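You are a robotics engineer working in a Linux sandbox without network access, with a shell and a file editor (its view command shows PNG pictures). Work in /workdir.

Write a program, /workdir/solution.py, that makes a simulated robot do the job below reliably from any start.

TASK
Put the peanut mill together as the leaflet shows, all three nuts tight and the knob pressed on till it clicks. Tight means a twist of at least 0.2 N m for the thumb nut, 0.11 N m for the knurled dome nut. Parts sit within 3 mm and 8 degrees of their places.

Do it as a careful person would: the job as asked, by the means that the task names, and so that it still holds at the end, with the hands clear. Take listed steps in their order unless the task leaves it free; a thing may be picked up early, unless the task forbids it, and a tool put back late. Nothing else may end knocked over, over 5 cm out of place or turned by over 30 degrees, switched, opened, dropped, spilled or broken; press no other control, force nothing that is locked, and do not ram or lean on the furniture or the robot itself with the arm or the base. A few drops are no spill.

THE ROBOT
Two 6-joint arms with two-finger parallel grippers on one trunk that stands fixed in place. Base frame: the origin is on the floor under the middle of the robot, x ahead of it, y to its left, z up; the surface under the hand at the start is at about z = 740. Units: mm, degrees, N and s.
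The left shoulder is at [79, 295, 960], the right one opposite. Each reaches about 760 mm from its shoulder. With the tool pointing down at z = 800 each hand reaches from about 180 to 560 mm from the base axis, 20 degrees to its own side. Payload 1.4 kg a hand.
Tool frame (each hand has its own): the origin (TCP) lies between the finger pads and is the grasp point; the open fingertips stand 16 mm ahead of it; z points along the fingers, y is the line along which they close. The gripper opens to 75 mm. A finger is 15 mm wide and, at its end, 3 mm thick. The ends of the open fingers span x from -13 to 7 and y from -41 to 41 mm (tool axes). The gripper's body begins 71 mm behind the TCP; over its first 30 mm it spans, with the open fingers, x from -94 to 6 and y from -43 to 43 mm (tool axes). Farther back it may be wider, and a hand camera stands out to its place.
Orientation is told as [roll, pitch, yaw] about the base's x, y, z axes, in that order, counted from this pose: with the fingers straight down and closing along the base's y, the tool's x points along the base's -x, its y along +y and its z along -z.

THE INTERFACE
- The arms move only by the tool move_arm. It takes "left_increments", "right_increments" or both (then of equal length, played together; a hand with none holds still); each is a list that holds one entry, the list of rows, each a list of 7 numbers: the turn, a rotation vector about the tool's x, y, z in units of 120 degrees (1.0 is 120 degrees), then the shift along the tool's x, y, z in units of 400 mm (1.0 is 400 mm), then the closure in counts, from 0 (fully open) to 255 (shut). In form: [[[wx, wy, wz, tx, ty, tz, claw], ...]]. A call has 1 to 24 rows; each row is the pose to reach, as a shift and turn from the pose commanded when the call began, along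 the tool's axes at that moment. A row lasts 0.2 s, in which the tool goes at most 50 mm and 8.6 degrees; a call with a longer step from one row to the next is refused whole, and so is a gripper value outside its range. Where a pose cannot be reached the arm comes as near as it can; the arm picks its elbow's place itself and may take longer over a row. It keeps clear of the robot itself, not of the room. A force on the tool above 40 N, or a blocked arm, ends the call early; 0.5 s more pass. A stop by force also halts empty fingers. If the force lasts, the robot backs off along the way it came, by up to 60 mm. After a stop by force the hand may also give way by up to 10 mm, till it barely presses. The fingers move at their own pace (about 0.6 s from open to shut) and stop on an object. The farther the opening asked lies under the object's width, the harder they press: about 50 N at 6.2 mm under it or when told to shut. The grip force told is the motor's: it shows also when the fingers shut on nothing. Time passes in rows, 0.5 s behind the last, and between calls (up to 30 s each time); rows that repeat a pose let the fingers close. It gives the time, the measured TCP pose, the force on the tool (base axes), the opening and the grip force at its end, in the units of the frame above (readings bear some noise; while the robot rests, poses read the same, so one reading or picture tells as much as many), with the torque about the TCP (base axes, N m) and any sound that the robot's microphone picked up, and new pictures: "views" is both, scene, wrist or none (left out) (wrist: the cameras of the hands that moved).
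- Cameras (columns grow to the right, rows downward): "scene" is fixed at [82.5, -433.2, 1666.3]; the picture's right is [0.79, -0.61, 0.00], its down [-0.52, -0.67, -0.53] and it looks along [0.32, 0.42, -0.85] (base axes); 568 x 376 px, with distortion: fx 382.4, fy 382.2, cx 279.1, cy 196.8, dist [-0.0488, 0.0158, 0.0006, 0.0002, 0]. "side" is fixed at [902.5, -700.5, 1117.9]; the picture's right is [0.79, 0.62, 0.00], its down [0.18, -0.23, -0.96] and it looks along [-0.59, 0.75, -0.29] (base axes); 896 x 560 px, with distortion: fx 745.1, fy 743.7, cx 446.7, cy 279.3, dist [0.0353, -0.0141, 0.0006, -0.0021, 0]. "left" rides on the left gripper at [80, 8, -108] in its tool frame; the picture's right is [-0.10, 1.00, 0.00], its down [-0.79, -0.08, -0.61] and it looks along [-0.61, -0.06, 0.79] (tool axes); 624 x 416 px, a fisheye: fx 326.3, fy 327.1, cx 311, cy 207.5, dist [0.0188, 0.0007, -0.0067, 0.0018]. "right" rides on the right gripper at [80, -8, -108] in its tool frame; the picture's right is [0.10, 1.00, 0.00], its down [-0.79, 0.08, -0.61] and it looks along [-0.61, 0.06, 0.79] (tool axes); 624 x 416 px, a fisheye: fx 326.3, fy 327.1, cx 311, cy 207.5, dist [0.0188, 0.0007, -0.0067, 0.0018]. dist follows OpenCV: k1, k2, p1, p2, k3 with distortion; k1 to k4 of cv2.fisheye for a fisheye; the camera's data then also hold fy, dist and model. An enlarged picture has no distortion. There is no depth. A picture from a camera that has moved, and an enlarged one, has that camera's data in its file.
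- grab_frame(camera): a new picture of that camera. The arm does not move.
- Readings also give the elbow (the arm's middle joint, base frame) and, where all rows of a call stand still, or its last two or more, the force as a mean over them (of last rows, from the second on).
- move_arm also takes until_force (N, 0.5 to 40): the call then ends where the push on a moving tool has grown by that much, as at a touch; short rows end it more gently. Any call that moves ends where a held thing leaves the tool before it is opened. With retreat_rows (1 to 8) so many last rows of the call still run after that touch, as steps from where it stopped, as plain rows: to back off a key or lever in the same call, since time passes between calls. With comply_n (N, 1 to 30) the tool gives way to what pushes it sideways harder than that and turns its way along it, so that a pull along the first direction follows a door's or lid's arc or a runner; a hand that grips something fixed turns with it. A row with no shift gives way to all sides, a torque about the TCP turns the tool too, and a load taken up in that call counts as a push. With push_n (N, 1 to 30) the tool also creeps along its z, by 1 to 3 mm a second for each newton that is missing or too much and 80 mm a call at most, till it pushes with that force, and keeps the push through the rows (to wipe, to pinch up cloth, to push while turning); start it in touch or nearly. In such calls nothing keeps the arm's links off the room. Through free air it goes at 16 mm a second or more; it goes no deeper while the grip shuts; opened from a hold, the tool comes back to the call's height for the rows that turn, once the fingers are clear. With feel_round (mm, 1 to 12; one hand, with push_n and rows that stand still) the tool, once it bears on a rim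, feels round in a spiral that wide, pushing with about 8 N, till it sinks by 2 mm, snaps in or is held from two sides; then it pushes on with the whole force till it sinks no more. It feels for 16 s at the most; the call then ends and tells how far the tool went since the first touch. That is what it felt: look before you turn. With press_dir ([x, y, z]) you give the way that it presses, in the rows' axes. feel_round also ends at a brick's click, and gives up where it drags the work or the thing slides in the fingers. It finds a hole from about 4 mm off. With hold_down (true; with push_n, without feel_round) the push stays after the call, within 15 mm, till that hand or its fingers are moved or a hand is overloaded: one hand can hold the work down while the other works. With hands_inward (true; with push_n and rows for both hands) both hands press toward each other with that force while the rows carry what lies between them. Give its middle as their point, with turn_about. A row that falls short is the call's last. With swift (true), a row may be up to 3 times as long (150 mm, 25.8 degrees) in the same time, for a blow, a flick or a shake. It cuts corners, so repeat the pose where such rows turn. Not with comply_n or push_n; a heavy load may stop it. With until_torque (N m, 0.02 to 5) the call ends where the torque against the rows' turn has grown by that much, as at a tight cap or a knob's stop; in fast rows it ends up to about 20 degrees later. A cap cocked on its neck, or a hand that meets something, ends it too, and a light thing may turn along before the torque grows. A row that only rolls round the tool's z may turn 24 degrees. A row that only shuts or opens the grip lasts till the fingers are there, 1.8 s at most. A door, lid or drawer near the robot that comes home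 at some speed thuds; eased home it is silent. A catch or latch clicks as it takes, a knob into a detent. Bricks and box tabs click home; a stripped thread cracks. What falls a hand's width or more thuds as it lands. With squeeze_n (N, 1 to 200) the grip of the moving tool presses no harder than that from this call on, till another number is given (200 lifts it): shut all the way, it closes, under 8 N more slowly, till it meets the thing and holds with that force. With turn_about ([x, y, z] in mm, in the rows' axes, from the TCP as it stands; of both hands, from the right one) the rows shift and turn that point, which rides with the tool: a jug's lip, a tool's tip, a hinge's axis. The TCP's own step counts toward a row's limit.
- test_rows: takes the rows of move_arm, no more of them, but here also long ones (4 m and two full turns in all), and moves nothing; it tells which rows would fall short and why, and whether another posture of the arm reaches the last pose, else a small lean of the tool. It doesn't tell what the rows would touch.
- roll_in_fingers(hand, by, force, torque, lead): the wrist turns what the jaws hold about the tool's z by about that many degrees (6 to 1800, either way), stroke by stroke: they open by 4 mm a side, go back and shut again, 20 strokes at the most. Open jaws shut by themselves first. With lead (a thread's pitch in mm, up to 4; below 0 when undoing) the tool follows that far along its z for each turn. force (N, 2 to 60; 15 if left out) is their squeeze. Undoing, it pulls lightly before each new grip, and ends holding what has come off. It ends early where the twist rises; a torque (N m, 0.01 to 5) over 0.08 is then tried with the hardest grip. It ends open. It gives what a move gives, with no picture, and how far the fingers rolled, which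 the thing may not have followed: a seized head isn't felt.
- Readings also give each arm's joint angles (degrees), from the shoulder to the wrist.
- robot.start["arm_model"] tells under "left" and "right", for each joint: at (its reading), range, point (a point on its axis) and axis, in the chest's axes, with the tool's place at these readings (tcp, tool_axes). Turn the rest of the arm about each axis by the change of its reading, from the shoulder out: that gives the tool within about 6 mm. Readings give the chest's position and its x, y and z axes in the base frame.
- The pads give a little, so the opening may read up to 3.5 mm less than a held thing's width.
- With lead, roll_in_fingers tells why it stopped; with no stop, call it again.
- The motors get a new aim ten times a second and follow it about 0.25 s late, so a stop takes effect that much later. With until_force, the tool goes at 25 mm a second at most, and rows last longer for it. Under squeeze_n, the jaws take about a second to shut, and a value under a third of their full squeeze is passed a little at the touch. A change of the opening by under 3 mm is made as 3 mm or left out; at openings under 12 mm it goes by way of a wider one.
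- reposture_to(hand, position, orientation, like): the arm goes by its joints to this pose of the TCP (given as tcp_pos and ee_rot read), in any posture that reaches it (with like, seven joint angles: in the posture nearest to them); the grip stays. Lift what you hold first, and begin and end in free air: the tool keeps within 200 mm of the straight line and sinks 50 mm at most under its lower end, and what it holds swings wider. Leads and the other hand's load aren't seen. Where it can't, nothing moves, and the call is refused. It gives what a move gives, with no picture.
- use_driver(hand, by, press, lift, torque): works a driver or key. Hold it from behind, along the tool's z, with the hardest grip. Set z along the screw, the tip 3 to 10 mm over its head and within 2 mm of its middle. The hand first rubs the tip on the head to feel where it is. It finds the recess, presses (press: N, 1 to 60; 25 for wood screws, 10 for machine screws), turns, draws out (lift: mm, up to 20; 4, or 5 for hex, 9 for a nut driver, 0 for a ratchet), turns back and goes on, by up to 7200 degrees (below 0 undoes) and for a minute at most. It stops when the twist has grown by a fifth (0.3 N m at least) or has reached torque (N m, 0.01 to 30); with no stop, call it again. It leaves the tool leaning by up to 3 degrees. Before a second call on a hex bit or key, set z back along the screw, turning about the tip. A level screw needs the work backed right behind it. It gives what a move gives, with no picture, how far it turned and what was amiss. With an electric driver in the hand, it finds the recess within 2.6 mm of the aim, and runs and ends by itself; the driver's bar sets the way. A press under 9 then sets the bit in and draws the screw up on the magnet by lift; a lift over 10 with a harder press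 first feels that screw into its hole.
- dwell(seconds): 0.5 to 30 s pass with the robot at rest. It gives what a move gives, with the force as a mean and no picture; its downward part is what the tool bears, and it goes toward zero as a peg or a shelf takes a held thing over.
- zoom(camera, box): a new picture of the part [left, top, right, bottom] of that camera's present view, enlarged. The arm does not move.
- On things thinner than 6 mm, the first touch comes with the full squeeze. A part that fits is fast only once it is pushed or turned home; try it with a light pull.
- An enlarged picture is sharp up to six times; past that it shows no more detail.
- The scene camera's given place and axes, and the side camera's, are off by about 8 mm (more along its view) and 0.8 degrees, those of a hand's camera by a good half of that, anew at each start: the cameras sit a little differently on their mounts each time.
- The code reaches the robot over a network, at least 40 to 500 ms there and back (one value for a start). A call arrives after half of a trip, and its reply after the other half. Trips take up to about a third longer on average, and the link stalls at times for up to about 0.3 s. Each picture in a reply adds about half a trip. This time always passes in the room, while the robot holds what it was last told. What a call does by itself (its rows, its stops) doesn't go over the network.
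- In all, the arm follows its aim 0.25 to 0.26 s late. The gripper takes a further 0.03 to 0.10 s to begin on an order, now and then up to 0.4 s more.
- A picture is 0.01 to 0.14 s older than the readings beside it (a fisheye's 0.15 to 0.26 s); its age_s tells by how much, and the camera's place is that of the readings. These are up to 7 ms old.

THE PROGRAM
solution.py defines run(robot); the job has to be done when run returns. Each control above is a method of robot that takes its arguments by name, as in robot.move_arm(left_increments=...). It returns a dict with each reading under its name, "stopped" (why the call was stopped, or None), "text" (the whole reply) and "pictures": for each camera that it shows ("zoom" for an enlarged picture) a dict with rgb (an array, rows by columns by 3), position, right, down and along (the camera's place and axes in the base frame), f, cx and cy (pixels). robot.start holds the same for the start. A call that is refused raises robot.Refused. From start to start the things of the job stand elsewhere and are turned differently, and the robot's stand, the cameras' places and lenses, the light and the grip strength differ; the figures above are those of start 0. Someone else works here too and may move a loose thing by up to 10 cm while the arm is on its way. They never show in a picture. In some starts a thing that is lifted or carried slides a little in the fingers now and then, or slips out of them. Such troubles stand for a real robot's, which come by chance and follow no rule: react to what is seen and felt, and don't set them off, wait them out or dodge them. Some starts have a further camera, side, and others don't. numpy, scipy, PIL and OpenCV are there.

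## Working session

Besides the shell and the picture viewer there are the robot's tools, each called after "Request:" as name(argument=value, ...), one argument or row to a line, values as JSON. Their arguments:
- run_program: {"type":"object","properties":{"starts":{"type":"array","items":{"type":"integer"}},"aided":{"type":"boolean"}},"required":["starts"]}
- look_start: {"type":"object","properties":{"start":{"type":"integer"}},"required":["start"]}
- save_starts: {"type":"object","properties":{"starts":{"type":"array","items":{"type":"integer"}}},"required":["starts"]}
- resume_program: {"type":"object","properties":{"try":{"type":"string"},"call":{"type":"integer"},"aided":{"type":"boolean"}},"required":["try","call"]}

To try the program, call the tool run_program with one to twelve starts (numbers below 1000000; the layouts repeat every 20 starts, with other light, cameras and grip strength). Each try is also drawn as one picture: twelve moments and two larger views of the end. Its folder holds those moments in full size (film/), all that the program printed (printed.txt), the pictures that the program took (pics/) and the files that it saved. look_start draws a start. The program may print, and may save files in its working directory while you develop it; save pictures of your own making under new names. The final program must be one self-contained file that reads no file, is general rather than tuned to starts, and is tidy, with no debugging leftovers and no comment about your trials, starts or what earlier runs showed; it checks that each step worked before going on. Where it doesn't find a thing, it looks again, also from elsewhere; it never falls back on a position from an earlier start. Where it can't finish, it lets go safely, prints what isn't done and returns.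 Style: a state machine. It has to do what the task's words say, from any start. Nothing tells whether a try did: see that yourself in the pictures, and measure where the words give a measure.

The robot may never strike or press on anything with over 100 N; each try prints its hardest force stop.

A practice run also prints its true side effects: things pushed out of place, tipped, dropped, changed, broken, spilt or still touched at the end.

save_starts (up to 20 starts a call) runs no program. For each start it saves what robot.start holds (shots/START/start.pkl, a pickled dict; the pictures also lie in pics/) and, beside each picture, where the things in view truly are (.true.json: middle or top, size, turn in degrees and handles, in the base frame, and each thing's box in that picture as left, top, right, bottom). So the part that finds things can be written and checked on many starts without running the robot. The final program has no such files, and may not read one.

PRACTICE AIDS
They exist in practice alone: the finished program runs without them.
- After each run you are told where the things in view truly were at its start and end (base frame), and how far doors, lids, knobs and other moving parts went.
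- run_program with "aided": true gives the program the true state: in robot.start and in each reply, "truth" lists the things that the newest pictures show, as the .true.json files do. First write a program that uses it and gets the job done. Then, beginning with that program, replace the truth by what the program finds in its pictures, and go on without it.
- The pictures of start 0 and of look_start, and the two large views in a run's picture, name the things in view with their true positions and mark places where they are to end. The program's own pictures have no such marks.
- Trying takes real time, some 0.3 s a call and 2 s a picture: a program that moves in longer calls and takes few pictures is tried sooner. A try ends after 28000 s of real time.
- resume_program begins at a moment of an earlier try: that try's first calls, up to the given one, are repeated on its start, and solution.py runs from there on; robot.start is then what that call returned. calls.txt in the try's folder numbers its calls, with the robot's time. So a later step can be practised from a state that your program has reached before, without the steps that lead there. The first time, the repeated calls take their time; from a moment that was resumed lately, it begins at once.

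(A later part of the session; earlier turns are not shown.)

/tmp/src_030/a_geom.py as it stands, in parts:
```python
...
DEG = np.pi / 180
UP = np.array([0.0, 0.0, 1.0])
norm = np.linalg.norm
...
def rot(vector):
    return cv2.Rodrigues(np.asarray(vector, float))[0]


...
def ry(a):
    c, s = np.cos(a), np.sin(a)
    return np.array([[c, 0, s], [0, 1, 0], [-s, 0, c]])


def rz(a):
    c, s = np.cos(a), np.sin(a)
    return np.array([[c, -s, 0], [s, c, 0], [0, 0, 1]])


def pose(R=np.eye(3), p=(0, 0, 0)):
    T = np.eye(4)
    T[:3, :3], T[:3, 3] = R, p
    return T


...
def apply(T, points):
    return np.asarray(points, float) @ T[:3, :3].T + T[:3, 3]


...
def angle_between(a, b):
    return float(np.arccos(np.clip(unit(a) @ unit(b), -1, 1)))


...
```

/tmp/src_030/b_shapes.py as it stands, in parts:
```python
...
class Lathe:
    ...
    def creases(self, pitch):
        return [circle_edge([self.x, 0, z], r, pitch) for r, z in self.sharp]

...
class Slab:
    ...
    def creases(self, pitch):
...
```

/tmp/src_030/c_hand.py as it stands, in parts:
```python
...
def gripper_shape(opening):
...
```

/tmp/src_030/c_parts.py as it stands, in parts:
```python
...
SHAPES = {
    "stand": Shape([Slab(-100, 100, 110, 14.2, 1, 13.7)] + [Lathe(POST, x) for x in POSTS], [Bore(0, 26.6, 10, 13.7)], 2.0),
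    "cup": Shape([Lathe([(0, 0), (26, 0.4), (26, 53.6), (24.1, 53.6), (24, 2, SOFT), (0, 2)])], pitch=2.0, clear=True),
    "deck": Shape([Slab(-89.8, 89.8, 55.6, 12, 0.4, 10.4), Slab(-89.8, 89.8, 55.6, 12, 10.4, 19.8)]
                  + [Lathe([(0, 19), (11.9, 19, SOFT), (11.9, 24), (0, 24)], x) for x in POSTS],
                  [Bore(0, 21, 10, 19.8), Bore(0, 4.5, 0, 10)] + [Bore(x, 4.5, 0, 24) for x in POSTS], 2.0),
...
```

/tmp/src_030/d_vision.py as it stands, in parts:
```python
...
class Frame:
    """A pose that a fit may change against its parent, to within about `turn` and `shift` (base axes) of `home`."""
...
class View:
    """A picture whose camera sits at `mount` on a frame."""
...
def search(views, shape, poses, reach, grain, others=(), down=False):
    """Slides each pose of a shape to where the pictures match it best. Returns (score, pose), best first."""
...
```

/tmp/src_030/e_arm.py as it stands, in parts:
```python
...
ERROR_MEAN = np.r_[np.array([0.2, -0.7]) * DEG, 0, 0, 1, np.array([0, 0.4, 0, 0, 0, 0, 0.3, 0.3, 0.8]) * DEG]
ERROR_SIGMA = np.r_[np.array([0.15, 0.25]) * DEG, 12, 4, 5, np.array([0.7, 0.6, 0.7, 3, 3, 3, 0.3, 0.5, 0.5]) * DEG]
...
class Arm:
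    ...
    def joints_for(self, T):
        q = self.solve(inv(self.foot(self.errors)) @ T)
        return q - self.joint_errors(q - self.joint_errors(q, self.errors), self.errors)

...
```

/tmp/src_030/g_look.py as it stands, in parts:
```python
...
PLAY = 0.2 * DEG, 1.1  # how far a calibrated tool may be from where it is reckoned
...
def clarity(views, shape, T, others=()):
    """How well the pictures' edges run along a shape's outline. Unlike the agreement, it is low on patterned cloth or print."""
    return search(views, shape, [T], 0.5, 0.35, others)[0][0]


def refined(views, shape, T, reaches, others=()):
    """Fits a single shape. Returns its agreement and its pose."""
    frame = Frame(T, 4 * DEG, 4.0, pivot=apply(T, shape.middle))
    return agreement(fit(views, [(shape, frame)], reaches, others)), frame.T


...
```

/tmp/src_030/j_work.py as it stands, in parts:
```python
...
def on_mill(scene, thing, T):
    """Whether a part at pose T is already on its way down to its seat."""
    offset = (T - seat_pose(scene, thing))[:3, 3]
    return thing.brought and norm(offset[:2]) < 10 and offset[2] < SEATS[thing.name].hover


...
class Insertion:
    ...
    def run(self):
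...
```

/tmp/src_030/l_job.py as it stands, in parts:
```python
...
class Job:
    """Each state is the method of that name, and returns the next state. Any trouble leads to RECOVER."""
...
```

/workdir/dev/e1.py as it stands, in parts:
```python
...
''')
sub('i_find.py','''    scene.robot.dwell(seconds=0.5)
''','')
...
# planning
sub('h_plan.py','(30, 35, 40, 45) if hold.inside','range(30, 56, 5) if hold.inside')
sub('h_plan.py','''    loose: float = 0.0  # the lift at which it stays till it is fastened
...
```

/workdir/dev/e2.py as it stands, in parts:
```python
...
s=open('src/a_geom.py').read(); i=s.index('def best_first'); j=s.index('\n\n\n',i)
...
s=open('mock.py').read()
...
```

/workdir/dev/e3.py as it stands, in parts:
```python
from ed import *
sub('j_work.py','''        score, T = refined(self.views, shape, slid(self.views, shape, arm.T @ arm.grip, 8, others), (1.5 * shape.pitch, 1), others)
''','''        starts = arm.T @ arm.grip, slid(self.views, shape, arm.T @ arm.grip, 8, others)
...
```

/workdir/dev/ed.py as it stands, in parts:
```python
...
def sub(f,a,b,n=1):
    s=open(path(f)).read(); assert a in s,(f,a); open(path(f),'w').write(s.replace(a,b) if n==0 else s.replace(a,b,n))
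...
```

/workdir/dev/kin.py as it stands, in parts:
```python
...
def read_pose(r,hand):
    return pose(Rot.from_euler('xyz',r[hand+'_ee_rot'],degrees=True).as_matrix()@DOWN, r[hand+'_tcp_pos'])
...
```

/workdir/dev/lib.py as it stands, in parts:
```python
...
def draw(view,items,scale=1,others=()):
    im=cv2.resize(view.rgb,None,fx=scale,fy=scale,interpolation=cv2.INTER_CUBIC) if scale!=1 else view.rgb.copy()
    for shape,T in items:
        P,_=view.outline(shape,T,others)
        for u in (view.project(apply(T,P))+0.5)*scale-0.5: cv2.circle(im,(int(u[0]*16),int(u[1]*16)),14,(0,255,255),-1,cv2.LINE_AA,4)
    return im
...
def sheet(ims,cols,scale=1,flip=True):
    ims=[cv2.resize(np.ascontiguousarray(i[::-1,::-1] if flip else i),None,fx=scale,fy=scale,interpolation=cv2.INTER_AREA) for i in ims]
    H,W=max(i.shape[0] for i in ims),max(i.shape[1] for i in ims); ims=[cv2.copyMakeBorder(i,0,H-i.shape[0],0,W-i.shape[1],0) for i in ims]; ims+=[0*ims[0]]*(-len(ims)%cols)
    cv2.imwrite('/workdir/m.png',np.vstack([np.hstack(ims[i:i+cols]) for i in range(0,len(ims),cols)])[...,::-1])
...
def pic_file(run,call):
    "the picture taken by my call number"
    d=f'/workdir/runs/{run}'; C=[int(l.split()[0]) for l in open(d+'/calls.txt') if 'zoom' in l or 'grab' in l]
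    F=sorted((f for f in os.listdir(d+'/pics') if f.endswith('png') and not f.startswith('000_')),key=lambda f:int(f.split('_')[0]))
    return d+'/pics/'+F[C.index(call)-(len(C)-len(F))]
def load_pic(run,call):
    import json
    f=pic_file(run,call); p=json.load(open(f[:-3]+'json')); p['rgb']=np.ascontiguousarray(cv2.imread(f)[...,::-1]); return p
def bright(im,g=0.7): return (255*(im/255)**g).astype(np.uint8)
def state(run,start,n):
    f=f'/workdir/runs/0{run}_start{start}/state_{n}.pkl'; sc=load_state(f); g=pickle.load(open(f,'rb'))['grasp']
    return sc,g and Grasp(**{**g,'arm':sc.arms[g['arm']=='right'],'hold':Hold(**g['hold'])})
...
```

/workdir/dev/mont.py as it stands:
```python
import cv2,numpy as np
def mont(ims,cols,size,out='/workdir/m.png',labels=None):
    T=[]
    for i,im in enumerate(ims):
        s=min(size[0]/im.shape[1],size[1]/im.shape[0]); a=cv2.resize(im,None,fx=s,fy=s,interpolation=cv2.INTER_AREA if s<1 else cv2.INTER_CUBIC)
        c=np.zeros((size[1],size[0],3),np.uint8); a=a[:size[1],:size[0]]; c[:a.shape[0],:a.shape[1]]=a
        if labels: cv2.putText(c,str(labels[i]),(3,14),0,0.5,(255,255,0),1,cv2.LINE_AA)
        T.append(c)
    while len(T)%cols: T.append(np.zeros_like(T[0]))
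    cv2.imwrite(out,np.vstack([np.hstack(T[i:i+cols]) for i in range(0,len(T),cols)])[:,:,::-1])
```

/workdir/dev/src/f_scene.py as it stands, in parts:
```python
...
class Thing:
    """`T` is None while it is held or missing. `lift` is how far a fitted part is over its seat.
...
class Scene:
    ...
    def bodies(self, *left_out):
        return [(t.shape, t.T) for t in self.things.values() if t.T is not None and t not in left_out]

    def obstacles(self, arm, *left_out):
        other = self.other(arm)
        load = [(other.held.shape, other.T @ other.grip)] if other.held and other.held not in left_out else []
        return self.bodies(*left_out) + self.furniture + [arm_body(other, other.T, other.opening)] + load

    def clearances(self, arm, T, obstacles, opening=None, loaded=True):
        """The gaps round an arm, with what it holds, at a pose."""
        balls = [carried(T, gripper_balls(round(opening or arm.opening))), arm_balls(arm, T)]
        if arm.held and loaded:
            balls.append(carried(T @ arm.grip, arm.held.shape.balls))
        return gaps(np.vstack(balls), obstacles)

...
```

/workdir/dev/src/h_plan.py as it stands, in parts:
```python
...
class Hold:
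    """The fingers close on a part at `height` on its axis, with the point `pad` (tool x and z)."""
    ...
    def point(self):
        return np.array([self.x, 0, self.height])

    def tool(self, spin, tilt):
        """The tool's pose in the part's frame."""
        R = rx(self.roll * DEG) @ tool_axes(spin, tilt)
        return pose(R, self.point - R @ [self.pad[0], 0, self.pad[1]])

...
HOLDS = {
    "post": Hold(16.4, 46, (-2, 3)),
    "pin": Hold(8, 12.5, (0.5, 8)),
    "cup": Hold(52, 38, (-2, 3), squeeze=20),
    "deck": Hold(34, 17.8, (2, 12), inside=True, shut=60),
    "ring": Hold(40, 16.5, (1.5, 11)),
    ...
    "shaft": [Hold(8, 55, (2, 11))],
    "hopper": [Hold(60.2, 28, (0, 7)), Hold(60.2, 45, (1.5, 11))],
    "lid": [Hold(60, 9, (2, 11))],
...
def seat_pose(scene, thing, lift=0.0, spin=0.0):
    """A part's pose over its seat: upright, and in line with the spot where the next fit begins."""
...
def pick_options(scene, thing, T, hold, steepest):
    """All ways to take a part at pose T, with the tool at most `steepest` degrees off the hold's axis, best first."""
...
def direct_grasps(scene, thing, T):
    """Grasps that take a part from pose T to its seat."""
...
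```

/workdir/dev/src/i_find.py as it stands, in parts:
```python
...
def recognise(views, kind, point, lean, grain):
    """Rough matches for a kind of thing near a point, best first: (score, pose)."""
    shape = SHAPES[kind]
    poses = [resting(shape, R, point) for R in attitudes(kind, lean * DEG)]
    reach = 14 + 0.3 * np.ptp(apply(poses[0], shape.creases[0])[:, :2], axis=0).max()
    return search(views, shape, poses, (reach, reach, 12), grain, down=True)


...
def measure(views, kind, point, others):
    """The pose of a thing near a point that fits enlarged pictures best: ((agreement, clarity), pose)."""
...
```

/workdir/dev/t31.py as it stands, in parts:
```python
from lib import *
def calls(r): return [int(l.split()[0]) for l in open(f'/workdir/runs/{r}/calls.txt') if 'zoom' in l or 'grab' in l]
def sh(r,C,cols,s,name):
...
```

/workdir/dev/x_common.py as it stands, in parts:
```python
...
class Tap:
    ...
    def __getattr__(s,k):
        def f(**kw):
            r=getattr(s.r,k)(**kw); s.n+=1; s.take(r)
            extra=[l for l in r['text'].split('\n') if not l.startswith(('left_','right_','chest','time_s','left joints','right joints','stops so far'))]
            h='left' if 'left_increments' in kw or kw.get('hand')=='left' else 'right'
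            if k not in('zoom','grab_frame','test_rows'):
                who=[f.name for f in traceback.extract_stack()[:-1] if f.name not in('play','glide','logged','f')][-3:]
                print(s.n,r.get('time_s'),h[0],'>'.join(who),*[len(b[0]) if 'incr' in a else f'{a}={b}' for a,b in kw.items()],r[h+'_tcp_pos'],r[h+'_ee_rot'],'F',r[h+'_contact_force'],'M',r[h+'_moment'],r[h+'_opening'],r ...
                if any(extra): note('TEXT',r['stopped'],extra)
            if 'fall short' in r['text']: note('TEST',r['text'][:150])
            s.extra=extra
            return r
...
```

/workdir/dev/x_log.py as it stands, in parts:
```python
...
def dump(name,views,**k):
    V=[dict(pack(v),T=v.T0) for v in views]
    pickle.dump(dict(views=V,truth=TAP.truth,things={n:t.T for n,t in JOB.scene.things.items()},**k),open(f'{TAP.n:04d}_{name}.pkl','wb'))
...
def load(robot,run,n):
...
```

View /workdir/m1.png

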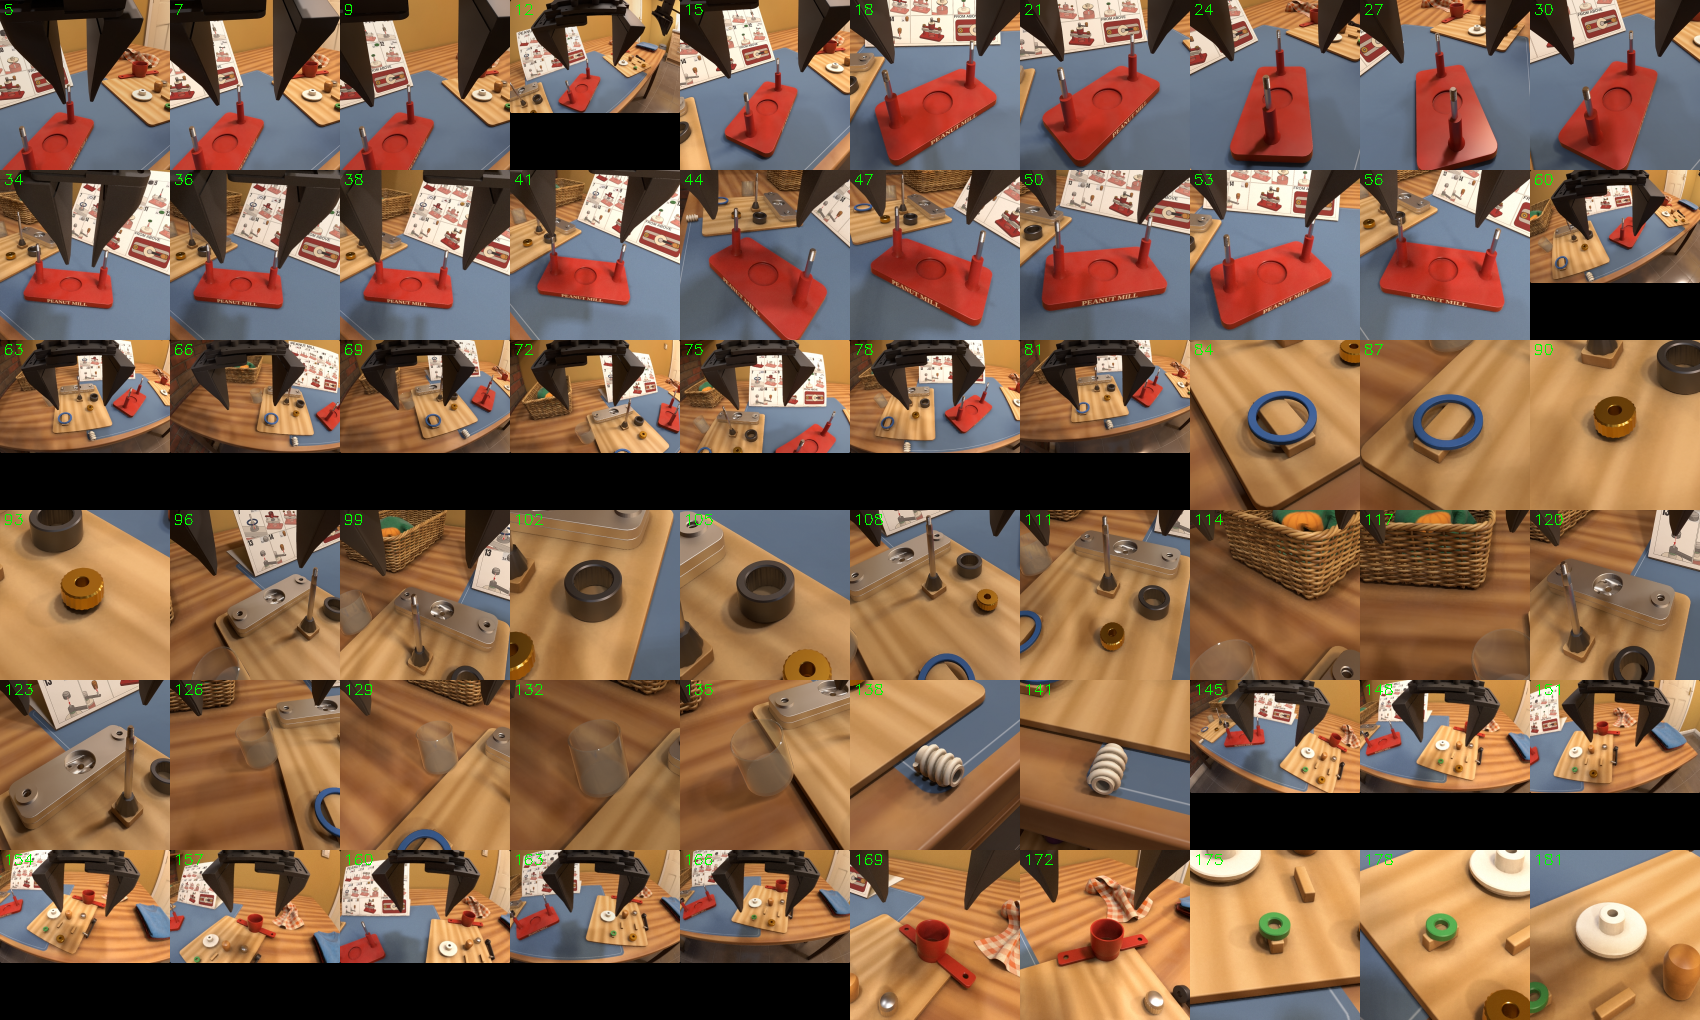

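View /workdir/m2.png

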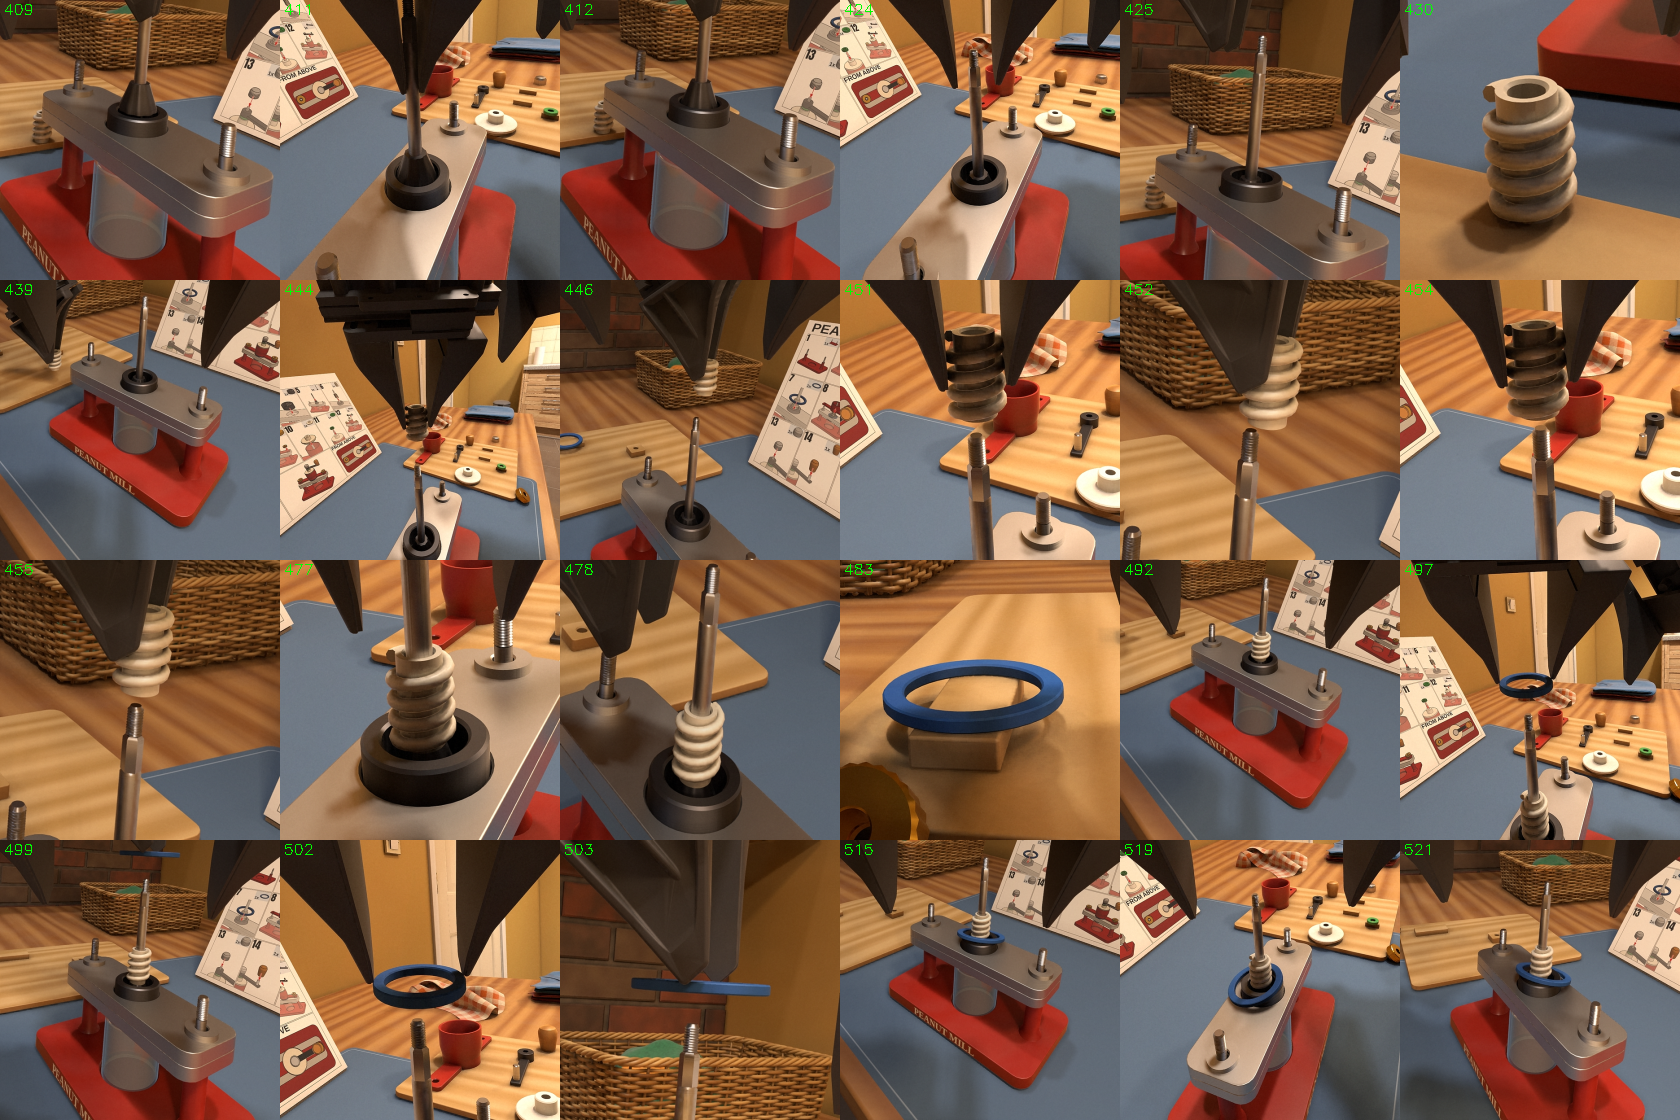

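```bash
cd /workdir/dev; cat > t38.py <<'E'
import lib
from lib import *
r=sys.argv[1]
class Replay:
    class Refused(Exception): pass
    def __init__(s):
        import json
        d=f'/workdir/runs/{r}'; s.C=[int(l.split()[0]) for l in open(d+'/calls.txt') if 'zoom' in l or 'grab' in l]; s.n=0
        s.start=pickle.load(open(f'/workdir/shots/{r.split("start")[1]}/start.pkl','rb')); s.T={h:kin.read_pose(s.start,h) for h in kin.SIDE}; s.op={h:75. for h in s.T}
    def reply(s,**k):
        R=dict(stopped=None,text='',pictures={}); R.update(k)
        for h,T in s.T.items(): R.update({h+'_tcp_pos':T[:3,3].tolist(),h+'_ee_rot':Rotation.from_matrix(T[:3,:3]@kin.DOWN).as_euler('xyz',degrees=True).tolist(),h+'_opening':s.op[h],h+'_grasp_force':0})
        return R
    def dwell(s,**k): return s.reply()
    test_rows=dwell
    def move_arm(s,**k):
        for h in s.T:
            if h+'_increments' in k: x=k[h+'_increments'][0][-1]; s.T[h]=s.T[h]@pose(rot(np.radians(120)*np.array(x[:3])),400*np.array(x[3:6])); s.op[h]=75*(1-x[6]/255)
        return s.reply()
    def zoom(s,camera,box=None):
        s.n=s.C.pop(0); p=load_pic(r,s.n); return s.reply(pictures={'zoom':p,camera:p})
    grab_frame=zoom
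R=Replay(); J=Job(R); m0=lib.measure
def m(views,kind,point,others):
    T0=[v.frame.T.copy() for v in views]; x=m0(views,kind,point,others); print(R.n,kind,np.round(x[0],2),apply(x[1],SHAPES[kind].middle).round(),round(angle_between(x[1][:3,2],UP)/DEG),point.round(),flush=True)
    if kind=='shaft': pickle.dump(([(v.picture,T,v.mount,[f.T for _,f in v.hands]) for v,T in zip(views,T0)],point,{n:t.T for n,t in J.scene.things.items()},x,[a.errors for a in J.scene.arms]),open(f'/tmp/sh{R.n}.pkl','wb'))
    return x
lib.measure=m
t0=Scene.travel
def tv(s,a,g):
    try: t0(s,a,g)
    except Trouble:
        o=s.obstacles(a); print('NOWAY',R.n,a.T[:3,3],(a.q/DEG).round(),s.clearances(a,a.T,o).round(),g[:3,3],(a.joints_for(g)/DEG).round(),s.clearances(a,g,o).round(),flush=True)
        pickle.dump(([(x.read,x.errors,x.mount) for x in s.arms],g,{n:t.T for n,t in s.things.items()}),open(f'/tmp/nw{R.n}.pkl','wb')); raise
Scene.travel=tv
J.run()
E
sed -n 75,165p src/g_look.py; cat src/c_hand.py | head -50; grep -n '"shaft"\|"seal"\|"ring"' src/c_parts.py
```

```text
    """Fits a single shape. Returns its agreement and its pose."""
    frame = Frame(T, 4 * DEG, 4.0, pivot=apply(T, shape.middle))
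    return agreement(fit(views, [(shape, frame)], reaches, others)), frame.T


def slid(views, shape, T, reach, others=()):
    """The pose that matches best among those that differ from T by a shift, and in the phase of a coil."""
    return search(views, shape, [T @ pose(rz(phase)) for phase in shape.phases], reach, 0.55 * shape.pitch, others)[0][1]


def nudged(shape, T, size, hinge=None):
    """A pose, and the ones next to it in which the shape's ends have moved by `size` mm. It may lean only about a given hinge."""
    steps, axes = np.array([0, -size, size]), np.eye(3)[:2] if hinge is None else [hinge @ T[:3, :3]]
    leans = np.array(list(product(steps / shape.radius, repeat=len(axes)))) @ axes
    return [T @ about(shape.middle, rot(lean) @ rz(spin)) for spin, lean in product([0] if shape.round else steps / shape.radius, leans)]


def hunt(views, shape, T, reach, size, others=(), hinge=None):
    """Like `refined`, but it also tries poses that lie too far off for a fit to find."""
    found = T
    for step in np.geomspace(size, 2, int(np.log(size / 2) / 0.65) + 2):
        grain = np.clip(step / 4, 0.6, 3) * min(shape.pitch, 1)
        found = search(views, shape, nudged(shape, found, step, hinge), reach, grain, others)[0][1]
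        reach = np.minimum(reach, step / 2)
    near, far = (refined(views, shape, start, (1.8, 1), others) for start in (T, found))
    usual, rival = (search(views, shape, [result[1]], 0.5, 0.5, others)[0][0] for result in (near, far))
    return far if rival > 1.06 * usual and far[0] > near[0] else near


def calibrate_camera(scene, arm):
    """Finds the camera's place on the gripper from the edges of the fingers."""
    tool, camera = Frame(np.eye(4)), Frame(arm.told_mount, 0.3 * DEG, 8.0)
    tips = lens_pixels(arm.lens, apply(inv(arm.told_mount), [0, 0, 0]))
    box = np.r_[tips - [150, 85], tips + [150, 85]].round().astype(int).tolist()
    shots = []
    for opening in (20, 48, FULL_OPENING):
        arm.jaws(opening)
        picture = scene.robot.zoom(camera=arm.name, box=box)["pictures"]["zoom"]
        shots.append((View(picture, camera), *finger_edges(arm.opening)))
    patches = [Patch(view, np.zeros(3), 125, 0.7) for view, _, _ in shots]
    across = shift_grid((12, 12, 0), 0.6) @ camera.T[:3, :3].T
    depths = np.outer(np.arange(-24, 25, 2), camera.T[:3, 2])
    scores = np.array([sum(patch.scores(points + depth, tangents, across) for patch, (_, points, tangents) in zip(patches, shots))
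                       for depth in depths])
    row, column = np.unravel_index(scores.argmax(), scores.shape)
    camera.T = shifted(camera.T, -depths[row] - across[column])
    for reach in (3, 2, 1.2, 0.8):
        matches = [Match(view, tool, points, tangents, reach, weight=3) for view, points, tangents in shots]
        adjust(matches, reach * np.array([0.4, 0.3, 0.2]))
    if agreement(matches) < 0.7:
        raise Trouble(f"the {arm.name} camera does not show its fingers clearly")
    arm.mount = camera.T


class Sighting:
    """Where one camera saw the stand, and how surely."""

    def __init__(self, arm, view, stand, reach):
        start = search([view], stand.shape, [stand.T], (reach, reach, 0), 2.5)[0][1]
        frame = Frame(start, 4 * DEG, 12.0, pivot=apply(start, [0, 0, 20]))
        matches = fit([view], [(stand.shape, frame)], (10, 6, 3, 1.5))
        self.arm, self.q, self.seen = arm, arm.q, inv(view.frame.T) @ frame.T
        self.agreement = agreement(matches)
        spread = 4 * np.linalg.inv(information(matches, frame.T[:3, 3]) + 1e-6 * np.eye(6))
        self.weights = np.linalg.cholesky(np.linalg.inv(spread + np.diag(np.repeat([0.08 * DEG, 0.5], 3) ** 2))).T

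    def stand_pose(self, errors=None):
        return self.arm.pose_at(self.q, errors) @ self.seen


def calibrate_arms(arms, sightings):
    """Sets the arms' errors so that all sightings show one stand, flat on the table. Returns its pose."""
    first = sightings[0].stand_pose()

    def unpack(x):
        stand = pose(rz(heading(first[:, 0]) + x[0] * DEG), [first[0, 3] + x[1], first[1, 3] + x[2], TABLE])
        return stand, {arm: arm.prior + ERROR_SIGMA * part for arm, part in zip(arms, x[3:].reshape(2, -1))}

    def misses(x):
        stand, errors = unpack(x)
        seen = [s.stand_pose(errors[s.arm]) for s in sightings]
        return np.concatenate([x[3:]] + [s.weights @ np.r_[rotvec(T[:3, :3] @ stand[:3, :3].T), (T - stand)[:3, 3]]
                                         for s, T in zip(sightings, seen)])

    result = least_squares(misses, np.zeros(3 + 2 * len(ERROR_SIGMA)), max_nfev=8)
    stand, errors = unpack(least_squares(misses, result.x, loss="soft_l1", f_scale=2.0, max_nfev=8).x)
    for arm in arms:
        arm.errors = errors[arm]
    return stand
# ----------------------------------------------------------------------------
# The gripper, in tool axes.
# ----------------------------------------------------------------------------

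# Sections through a finger: z, back edge x, and the inner and outer face's distance from the pad.
FINGER = [(16, -3.5, 0, 2.7), (2, -17, 0, 5.2), (-12, -31, 0.9, 7.6), (-32, -51, 2.2, 16), (-50, -98, 3, 25), (-66, -98, 3, 34)]
# Edges of a finger that its camera sees: two points (x, distance from the pad, z) and the number of samples.
FINGER_EDGES = [((6.6, 0.6, 15.7), (6.6, 1.9, 15.7), 10), ((6.87, 3.05, 14.12), (7.06, 7.59, -11.83), 20),
                ((7.06, 7.59, -11.83), (7.12, 20.31, -42.29), 30), ((-5.66, 0.05, 13.69), (-16.35, 0.06, 1.99), 8),
                ((-16.35, 0.06, 1.99), (-41.89, 1.81, -25.95), 25)]


def finger_edges(opening):
    edges = []
    for side, (a, b, count) in product((-1, 1), FINGER_EDGES[:5 if opening > 40 else 3]):
        a, b = (np.array([x, side * (opening / 2 + w), z]) for x, w, z in (a, b))
        edges.append(line_edge(a, b, norm(b - a) / (count + 0.5)))
    return join_edges(edges)


@lru_cache(None)
def gripper_shape(opening):
    def section(side, z, back, inner, outer):
        return [(x, side * (opening / 2 + w), z) for x in (back, 7) for w in (inner, outer)]

    hulls = [Hull(section(side, *FINGER[a]) + section(side, *FINGER[b]))
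             for side in (-1, 1) for a, b in ((0, 2), (2, 3), (3, 5))]
    hulls.append(Hull(list(product((-101, 8), (-50, 50), (-88, -60)))))
    hulls.append(Hull(list(product((-73, -15), (-29, 29), (-230, -88)))))
    return Shape(hulls)


@lru_cache(None)
def gripper_balls(opening):
    """Balls (x, y, z, radius) that cover the gripper and its camera."""
    sections = np.array(FINGER[::-1], float)
    balls = []
    for z, side in product([16, 13, 10, 6, 2, *range(-3, -66, -6)], (-1, 1)):
        back, inner, outer = (np.interp(z, sections[:, 0], sections[:, k]) for k in (1, 2, 3))
        for x, w in product(np.linspace(back, 7, int((7 - back) / 5) + 2), np.linspace(inner, outer, int(outer / 7) + 2)):
            if x in (back, 7) or w in (inner, outer):
                balls.append((x, side * (opening / 2 + w), z, 0.03 * (16 - z)))
    balls += [(x, y, -78, 12) for x, y in product(np.linspace(-92, -1, 9), np.linspace(-42, 42, 9))]
    balls += [(-44, 0, z, 35) for z in (-94, -125, -155)]
    balls += [(x, 0, -119, 13) for x in range(0, 80, 10)] + [(87, y, -117, 21) for y in (-8, 8)]
    return np.array(balls, float)
11:WEIGHTS = {"cup": 0.2, "deck": 3.3, "ring": 1.0, "shaft": 0.8, "hopper": 1.6, "nut": 0.5, "lid": 0.3, "crank": 0.7, "dome": 0.5}
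18:    "ring": Shape([Lathe([(14, 0), (20, 0.5), (20, 18.8), (19.1, 20), (14.5, 20), (14, 19, SOFT)])]),
19:    "shaft": Shape([Lathe([(0, 0), (3.9, 0), (3.9, 10, SOFT), (12.2, 10.5), (5.9, 30, SOFT), (3.95, 30, SOFT), (3.95, 109), (2.95, 109, SOFT), (2.95, 121), (0, 121)])]),
21:    "seal": Shape([Lathe([(20.8, 0.5), (27.15, 0.5), (27.15, 3.5), (20.8, 3.5)])], pitch=1.6),
```

Request:
save_starts(
  starts=[150],
)

```text
shots/150: start.pkl, pics/000_scene.true.json, pics/000_right.true.json, pics/000_left.true.json, pics/000_side.true.json
```

```bash
cd /workdir/dev; (python3 t38.py 032_start150 > /tmp/rp150.txt 2>&1 &) ; grep -h "== PICK seal" -A3 ../runs/027_start114/notes.log | cut -c1-160; N=$(grep -h "== PICK seal" ../runs/027_start114/notes.log | head -1 | cut -d' ' -f2); cat > t39.py <<E
from lib import *
sc,g=state(27,114,$N)
s=sc.things['seal']; s.brought=True; c=seat_pose(sc,s)[:3,3]; hold=HOLDS['seal']
for az in range(30,390,60):
    d=rz(az*DEG)[:,0]; R=rz(az*DEG)@ry(15*DEG); s.T=pose(R,c+7*d+9*UP-R@s.shape.middle); obs=sc.bodies(s)+sc.furniture
    print(az,'pick options',len(list(pick_options(sc,s,s.T,hold,100))),'direct',len(list(direct_grasps(sc,s,s.T))))
a=sc.arms[0]; T=seat_pose(sc,s,7,0); T=pose(rz(-50*DEG),T[:3,3])@hold.tool(0,45*DEG)
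for o in (32,40,50,56,70): print(o,sc.clearances(a,T,obs,o).round()[:9])
E
python3 t39.py; sleep 15; cat /tmp/rp150.txt
```

```text
# 515 == PICK seal t 862 cpu 113
# 515 plan seal left score 5.6 open 70.3 tilt 45 q [-19.  19. 154. -33. -20. -24.] rest 3 
# 520 close seal 0.98 [374.82 239.23 759.61] [375, 237, 760] yaw -90 tilt 0 z [758, 762]
# 525 grip seal 33.2
30 pick options 0 direct 0
90 pick options 0 direct 0
150 pick options 0 direct 0
210 pick options 0 direct 0
270 pick options 0 direct 0
330 pick options 0 direct 0
32 [40. 26. 40. 40. 32.  5. -2.  8.  6.]
40 [40. 26. 40. 40. 30.  5.  0.  8. 10.]
50 [40. 25. 40. 40. 30.  5.  5.  8. 15.]
56 [40. 25. 40. 40. 30.  5.  8.  8. 18.]
70 [40. 25. 40. 40. 33.  5. 15.  8. 25.]
87 seal [0.99 0.89] [478. 334. 759.] 1 [481. 339. 756.]
93 nut [0.97 0.73] [515. 230. 756.] 1 [513. 229. 756.]
99 deck [0.86 0.6 ] [661. 271. 760.] 1 [671. 305. 756.]
105 ring [0.98 0.8 ] [576. 198. 758.] 1 [579. 197. 756.]
111 shaft [0.4  0.16] [557. 250. 799.] 6 [575. 265. 767.]
117 shaft [0.64 0.38] [710. 523. 769.] 90 [715. 487. 767.]
```

```bash
cd /workdir/dev; grep -n "^def search" -A32 src/d_vision.py; grep -n "^class Patch" -A48 src/d_vision.py; cat > t40.py <<'E'
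from lib import *
def ld(n):
    V,point,things,x,E=pickle.load(open(f'/tmp/sh{n}.pkl','rb')); views=[]
    for p,T,m,H in V:
        v=View(p,Frame(T),m); v.hands=[(gripper_shape(75),v.frame),(gripper_shape(75),Frame(H[1]))]; views.append(v)
    return views,point,[(Thing(k).shape,T) for k,T in things.items() if T is not None and 'board' not in k],x,E
if __name__=='__main__':
    views,point,others,x,E=ld(111); S=SHAPES['shaft']; print([(e-ERROR_MEAN)/ERROR_SIGMA for e in E])
    for sc_,T in recognise(views,'shaft',point,0,max(S.radius/30,.6)): print(round(sc_,2),T[:3,3])
    for g in (2,1,.6):
        r=search(views,S,[pose(p=[582,266,749])],6,g)[0]; print(g,round(r[0],2),r[1][:3,3])
    sheet([bright(draw(v,[(S,r[1]),(S,x[1])])) for v in views],2,1.2)
    for v in views: v.frame.__init__(v.frame.T,*PLAY)
    s,T=refined(views,S,r[1],(2.5,1.5,1),others); print(s,clarity(views,S,T,others),T[:3,3])
E
python3 t40.py; cat /tmp/rp150.txt | tail -n +7
```

```text
143:def search(views, shape, poses, reach, grain, others=(), down=False):
144-    """Slides each pose of a shape to where the pictures match it best. Returns (score, pose), best first."""
145-    middles = np.array([apply(T, shape.middle) for T in poses])
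146-    radius = shape.radius + 1.3 * np.max(reach) + norm(middles - middles.mean(0), axis=1).max()
147-    patches = [Patch(view, middles.mean(0), 1.15 * radius, grain, down) for view in views]
148-    shifts = shift_grid(reach, grain * np.array([0.8, 0.8, 1.4 if down else 0.8]))
149-    results, traced = [], None
150-    for T in poses:
151-        if traced is None or gap(T, traced)[1] > 12 * DEG:
152-            traced, outlines = T, [view.outline(shape, T, others) for view in views]
153-        scores = sum(patch.scores(apply(T, points), tangents @ T[:3, :3].T, shifts)
154-                     for patch, (points, tangents) in zip(patches, outlines))
155-        count = sum(len(points) for points, _ in outlines) + 10
156-        results.append((scores.max() / count, shifted(T, shifts[scores.argmax()])))
157-    return best_first(results)
158-
159-
160-class Match:
161-    """The colour steps that one picture shows across the edges of one shape, within `reach` mm."""
162-
163-    def __init__(self, view, frame, points, tangents, reach, weight=1.0):
164-        self.view, self.frame, self.points, self.weight = view, frame, points, weight
165-        M = inv(view.T) @ frame.T
166-        X = apply(M, points)
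167-        self.depth = float(norm(X, axis=1).mean())
168-        rays = unit(X)
169-        self.normals = unit(np.cross(rays, tangents @ M[:3, :3].T))
170-        along = np.cross(self.normals, rays)
171-        self.pixel = self.depth / view.f
172-        step = max(0.7 * self.pixel, reach / 20)
173-        n = max(int(reach / step), 5) + 2
174-        lines = rays[:, None] + self.normals[:, None] * (np.arange(-n, n + 1) * step / self.depth)[:, None]
175-        spread = max(self.pixel, 0.3) / self.depth
101:class Patch:
102-    """The edges in a picture round a point, as a camera would see them that looks at it, or straight down."""
103-
104-    def __init__(self, view, centre, radius, grain, down=False):
105-        C = view.T
106-        self.eye = C[:3, 3]
107-        self.axes = turn_onto(C[:3, 2], -UP if down else centre - self.eye) @ C[:3, :3]
108-        aside, depth = np.split((centre - self.eye) @ self.axes, [2])
109-        half = int(radius / grain) + 2
110-        self.f, self.corner = depth[0] / grain, aside / grain - half
111-        u, v = np.meshgrid(*(self.corner[:, None] + np.arange(2 * half + 1)))
112-        pixels = view.pixels(np.stack([u, v, 0 * u + self.f], -1) @ (self.axes.T @ C[:3, :3]))
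113-        image = view.sample(pixels, view.blurred(view.f * grain / norm(centre - self.eye)))
114-        self.field = cv2.GaussianBlur(edge_field(image, 0.016) * view.shows(pixels)[..., None], (0, 0), 0.6)
115-
116-    def flat(self, points):
117-        P = (points - self.eye) @ self.axes
118-        return P[:, :2] / P[:, 2:] * self.f - self.corner
119-
120-    def scores(self, points, tangents, shifts):
121-        """How well edges (base frame) match at each of the shifts, summed over their points."""
122-        if len(points) < 5:
123-            return np.zeros(len(shifts))
124-        at = self.flat(points)
125-        low = np.floor(at.min(0))
126-        cells = np.round(at - low).astype(int)
127-        template = np.zeros((*(cells.max(0)[::-1] + 1), 2), np.float32)
128-        if max(template.shape) > len(self.field):
129-            return np.zeros(len(shifts))
130-        np.add.at(template, (cells[:, 1], cells[:, 0]), doubled_normals(self.flat(points + 0.1 * tangents) - at))
131-        table = cv2.matchTemplate(self.field, template, cv2.TM_CCORR)
132-        middle = points.mean(0, keepdims=True)
133-        corners = low + self.flat(middle + shifts) - self.flat(middle)
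134-        return ndimage.map_coordinates(table, corners.T[::-1], order=1)
135-
136-
137-def shift_grid(reach, step):
138-    """All shifts within a reach along x, y and z."""
139-    axes = [np.arange(-int(r / s), int(r / s) + 1) * s for r, s, _ in np.broadcast(reach, step, UP)]
140-    return np.stack(np.meshgrid(*axes), -1).reshape(-1, 3)
141-
142-
143-def search(views, shape, poses, reach, grain, others=(), down=False):
144-    """Slides each pose of a shape to where the pictures match it best. Returns (score, pose), best first."""
145-    middles = np.array([apply(T, shape.middle) for T in poses])
146-    radius = shape.radius + 1.3 * np.max(reach) + norm(middles - middles.mean(0), axis=1).max()
147-    patches = [Patch(view, middles.mean(0), 1.15 * radius, grain, down) for view in views]
148-    shifts = shift_grid(reach, grain * np.array([0.8, 0.8, 1.4 if down else 0.8]))
149-    results, traced = [], None
[array([ 0.58, -0.15, -0.41, -0.29,  0.21,  0.03, -0.08, -0.2 , -0.61,  0.25, -0.29,  0.25, -0.18, -0.05]), array([-3.11,  0.13,  0.41,  0.29, -0.23, -0.32, -0.18, -0.07,  0.61,  0.61,  0.53, -0.04, -0.04, -0.29])]
0.27 [557.55 250.43 740.51]
2 0.56 [582. 266. 749.]
1 0.61 [582.8 265.2 748.2]
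0.6 0.6 [582.96 265.52 747.56]
0.9058723093119491 0.71067387 [582.58 265.76 747.56]
123 shaft [0.54 0.33] [698. 317. 765.] 89 [665. 257. 767.]
129 shaft [0.49 0.34] [576. 359. 746.] 89 [569. 411. 767.]
135 cup [0.9  0.61] [589. 408. 770.] 11 [583. 407. 776.]
```

View /workdir/m.png

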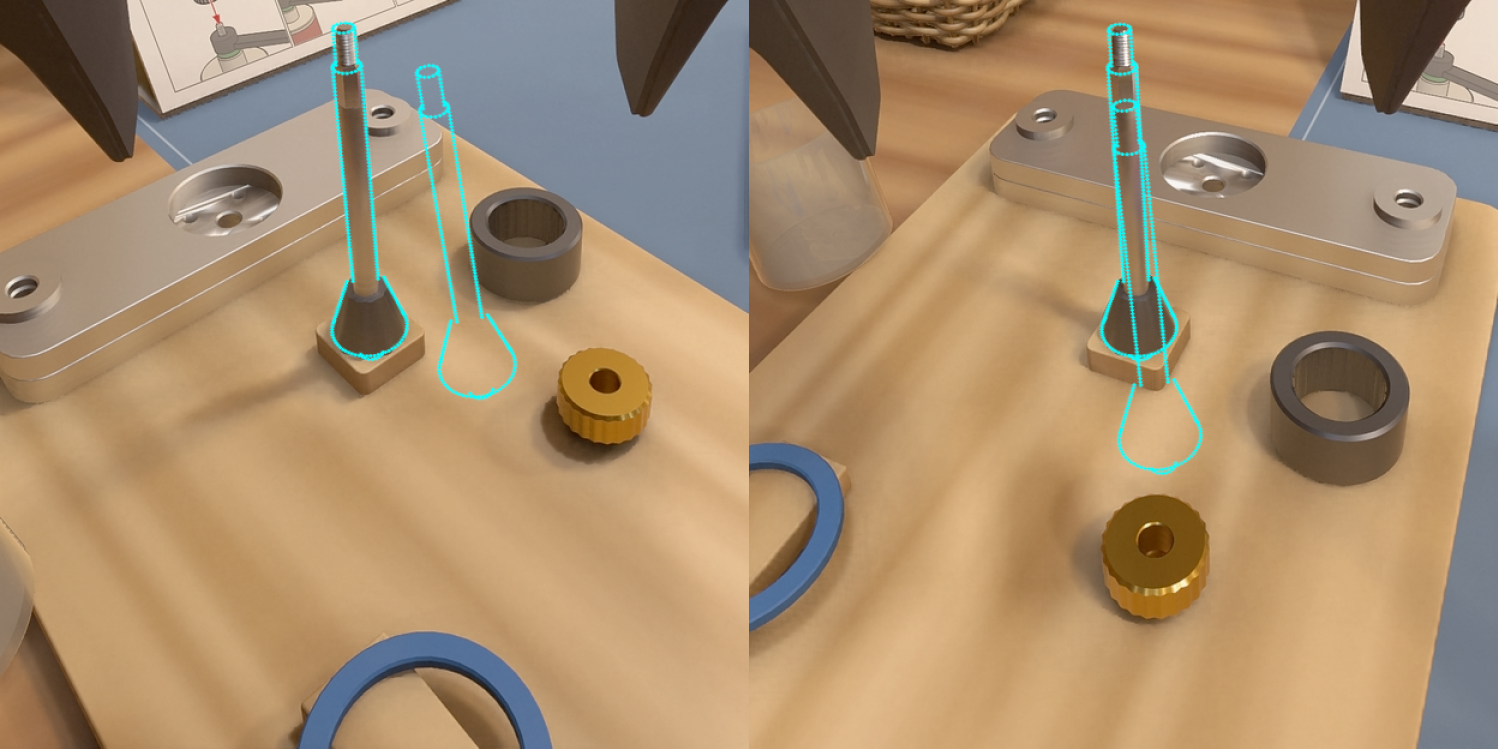

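Request:
save_starts(
  starts=[154],
)

```text
shots/154: start.pkl, pics/000_scene.true.json, pics/000_right.true.json, pics/000_left.true.json, pics/000_side.true.json
```

```bash
cd /workdir/dev; cp -r src /tmp/src_032
sed 's/^J.run()/J.calibrate(); pickle.dump([(a.errors,a.mount,a.told_mount,{**a.lens,"rgb":None}) for a in J.scene.arms],open("\/workdir\/dev\/cal154.pkl","wb")); print(J.scene.stand.T[:3,3])/' t38.py > t41.py; python3 t41.py 032_start154
python3 - <<'E'
from ed import *
sub('i_find.py','''    reach = 14 + 0.3 * np.ptp(apply(poses[0], shape.creases[0])[:, :2], axis=0).max()
    return search(views, shape, poses, (reach, reach, 12), grain, down=True)''','''    *spans, height = np.ptp(apply(poses[0], shape.creases[0]), axis=0)
    reach = 14 + 0.3 * max(spans)
    return search(views, shape, poses, (reach, reach, 12), grain, down=height < 90)''')
sub('h_plan.py','''    "hopper": [Hold(60.2, 28''','''    "seal": [Hold(54.3, 2, (4, 12.5), shut=46)],
    "hopper": [Hold(60.2, 28''')
sub('j_work.py','norm(offset[:2]) < 10 and','norm(offset[:2]) < 13 and')
E
python3 t39.py | head -6; python3 - <<'E'
from t40 import *
for f in sorted(glob.glob('/tmp/sh*.pkl')):
    n=f[7:-4]
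    if not n.isdigit(): continue
    views,point,others,x,E=ld(n)
    if norm(point[:2]-[582,266])<40: t=time.time(); y=measure(views,'shaft',point,others); print(n,np.round(x[0],2),np.round(y[0],2),y[1][:3,3],round(time.time()-t,1))
E
tail -n +10 /tmp/rp150.txt | cut -c1-330
```

```text
[ 473.53 -216.62  740.  ]
30 pick options 0 direct 59
90 pick options 0 direct 44
150 pick options 0 direct 50
210 pick options 0 direct 51
270 pick options 0 direct 49
330 pick options 0 direct 73
111 [0.4  0.16] [0.91 0.71] [582.68 265.76 747.42] 1.8
141 auger [0.97 0.59] [390. 246. 755.] 90 [395. 247. 756.]
172 hopper [0.92 0.79] [ 654. -433.  774.] 1 [ 663. -433.  756.]
178 spacer [0.99 0.78] [ 453. -296.  758.] 0 [ 453. -297.  756.]
184 lid [0.89 0.74] [ 538. -296.  760.] 0 [ 539. -297.  756.]
190 knob [0.99 0.77] [ 529. -367.  764.] 0 [ 529. -367.  756.]
196 nut [0.97 0.73] [ 424. -360.  756.] 1 [ 423. -361.  756.]
202 crank [0.92 0.62] [ 492. -452.  751.] 65 [ 509. -463.  756.]
208 dome [0.99 0.73] [ 541. -421.  755.] 1 [ 537. -419.  756.]
FIND: not found: shaft
243 shaft [0.58 0.39] [350. -47. 760.] 90 [341. -61. 767.]
249 shaft [0.59 0.34] [387. 156. 736.] 97 [341. 173. 767.]
255 shaft [0.38 0.19] [358. 503. 805.] 16 [347. 505. 767.]
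261 shaft [0.46 0.31] [368. 618. 740.] 90 [341. 561. 767.]
267 shaft [0.62 0.35] [384. 148. 740.] 101 [341. 203. 767.]
FIND: not found: shaft
302 shaft [ 0.42 -0.05] [300. 390. 792.] 1 [321. 409. 767.]
308 shaft [0.52 0.36] [349. -12. 757.] 88 [321.  17. 767.]
315 shaft [0.61 0.38] [290. 163. 767.] 89 [319. 115. 767.]
324 shaft [0. 0.] [297. 539. 788.] 0 [329. 571. 767.]
330 shaft [0. 0.] [ 307. -193.  788.] 0 [ 339. -161.  767.]
360 shaft [0.85 0.65] [246.  -4. 755.] 95 [238.  -2. 767.]
POSITION: the fingers did not close on the stand's post
RECOVER: the stand is not where it was
RECOVER: the stand is not where it was
POSITION: the fingers did not close on the stand's post
RECOVER: the stand is not where it was
RECOVER: the stand is not where it was
Not done: cup, deck, ring, shaft, auger, seal, hopper, left nut, right nut, lid, spacer, crank, dome, knob, lining up the crank
```

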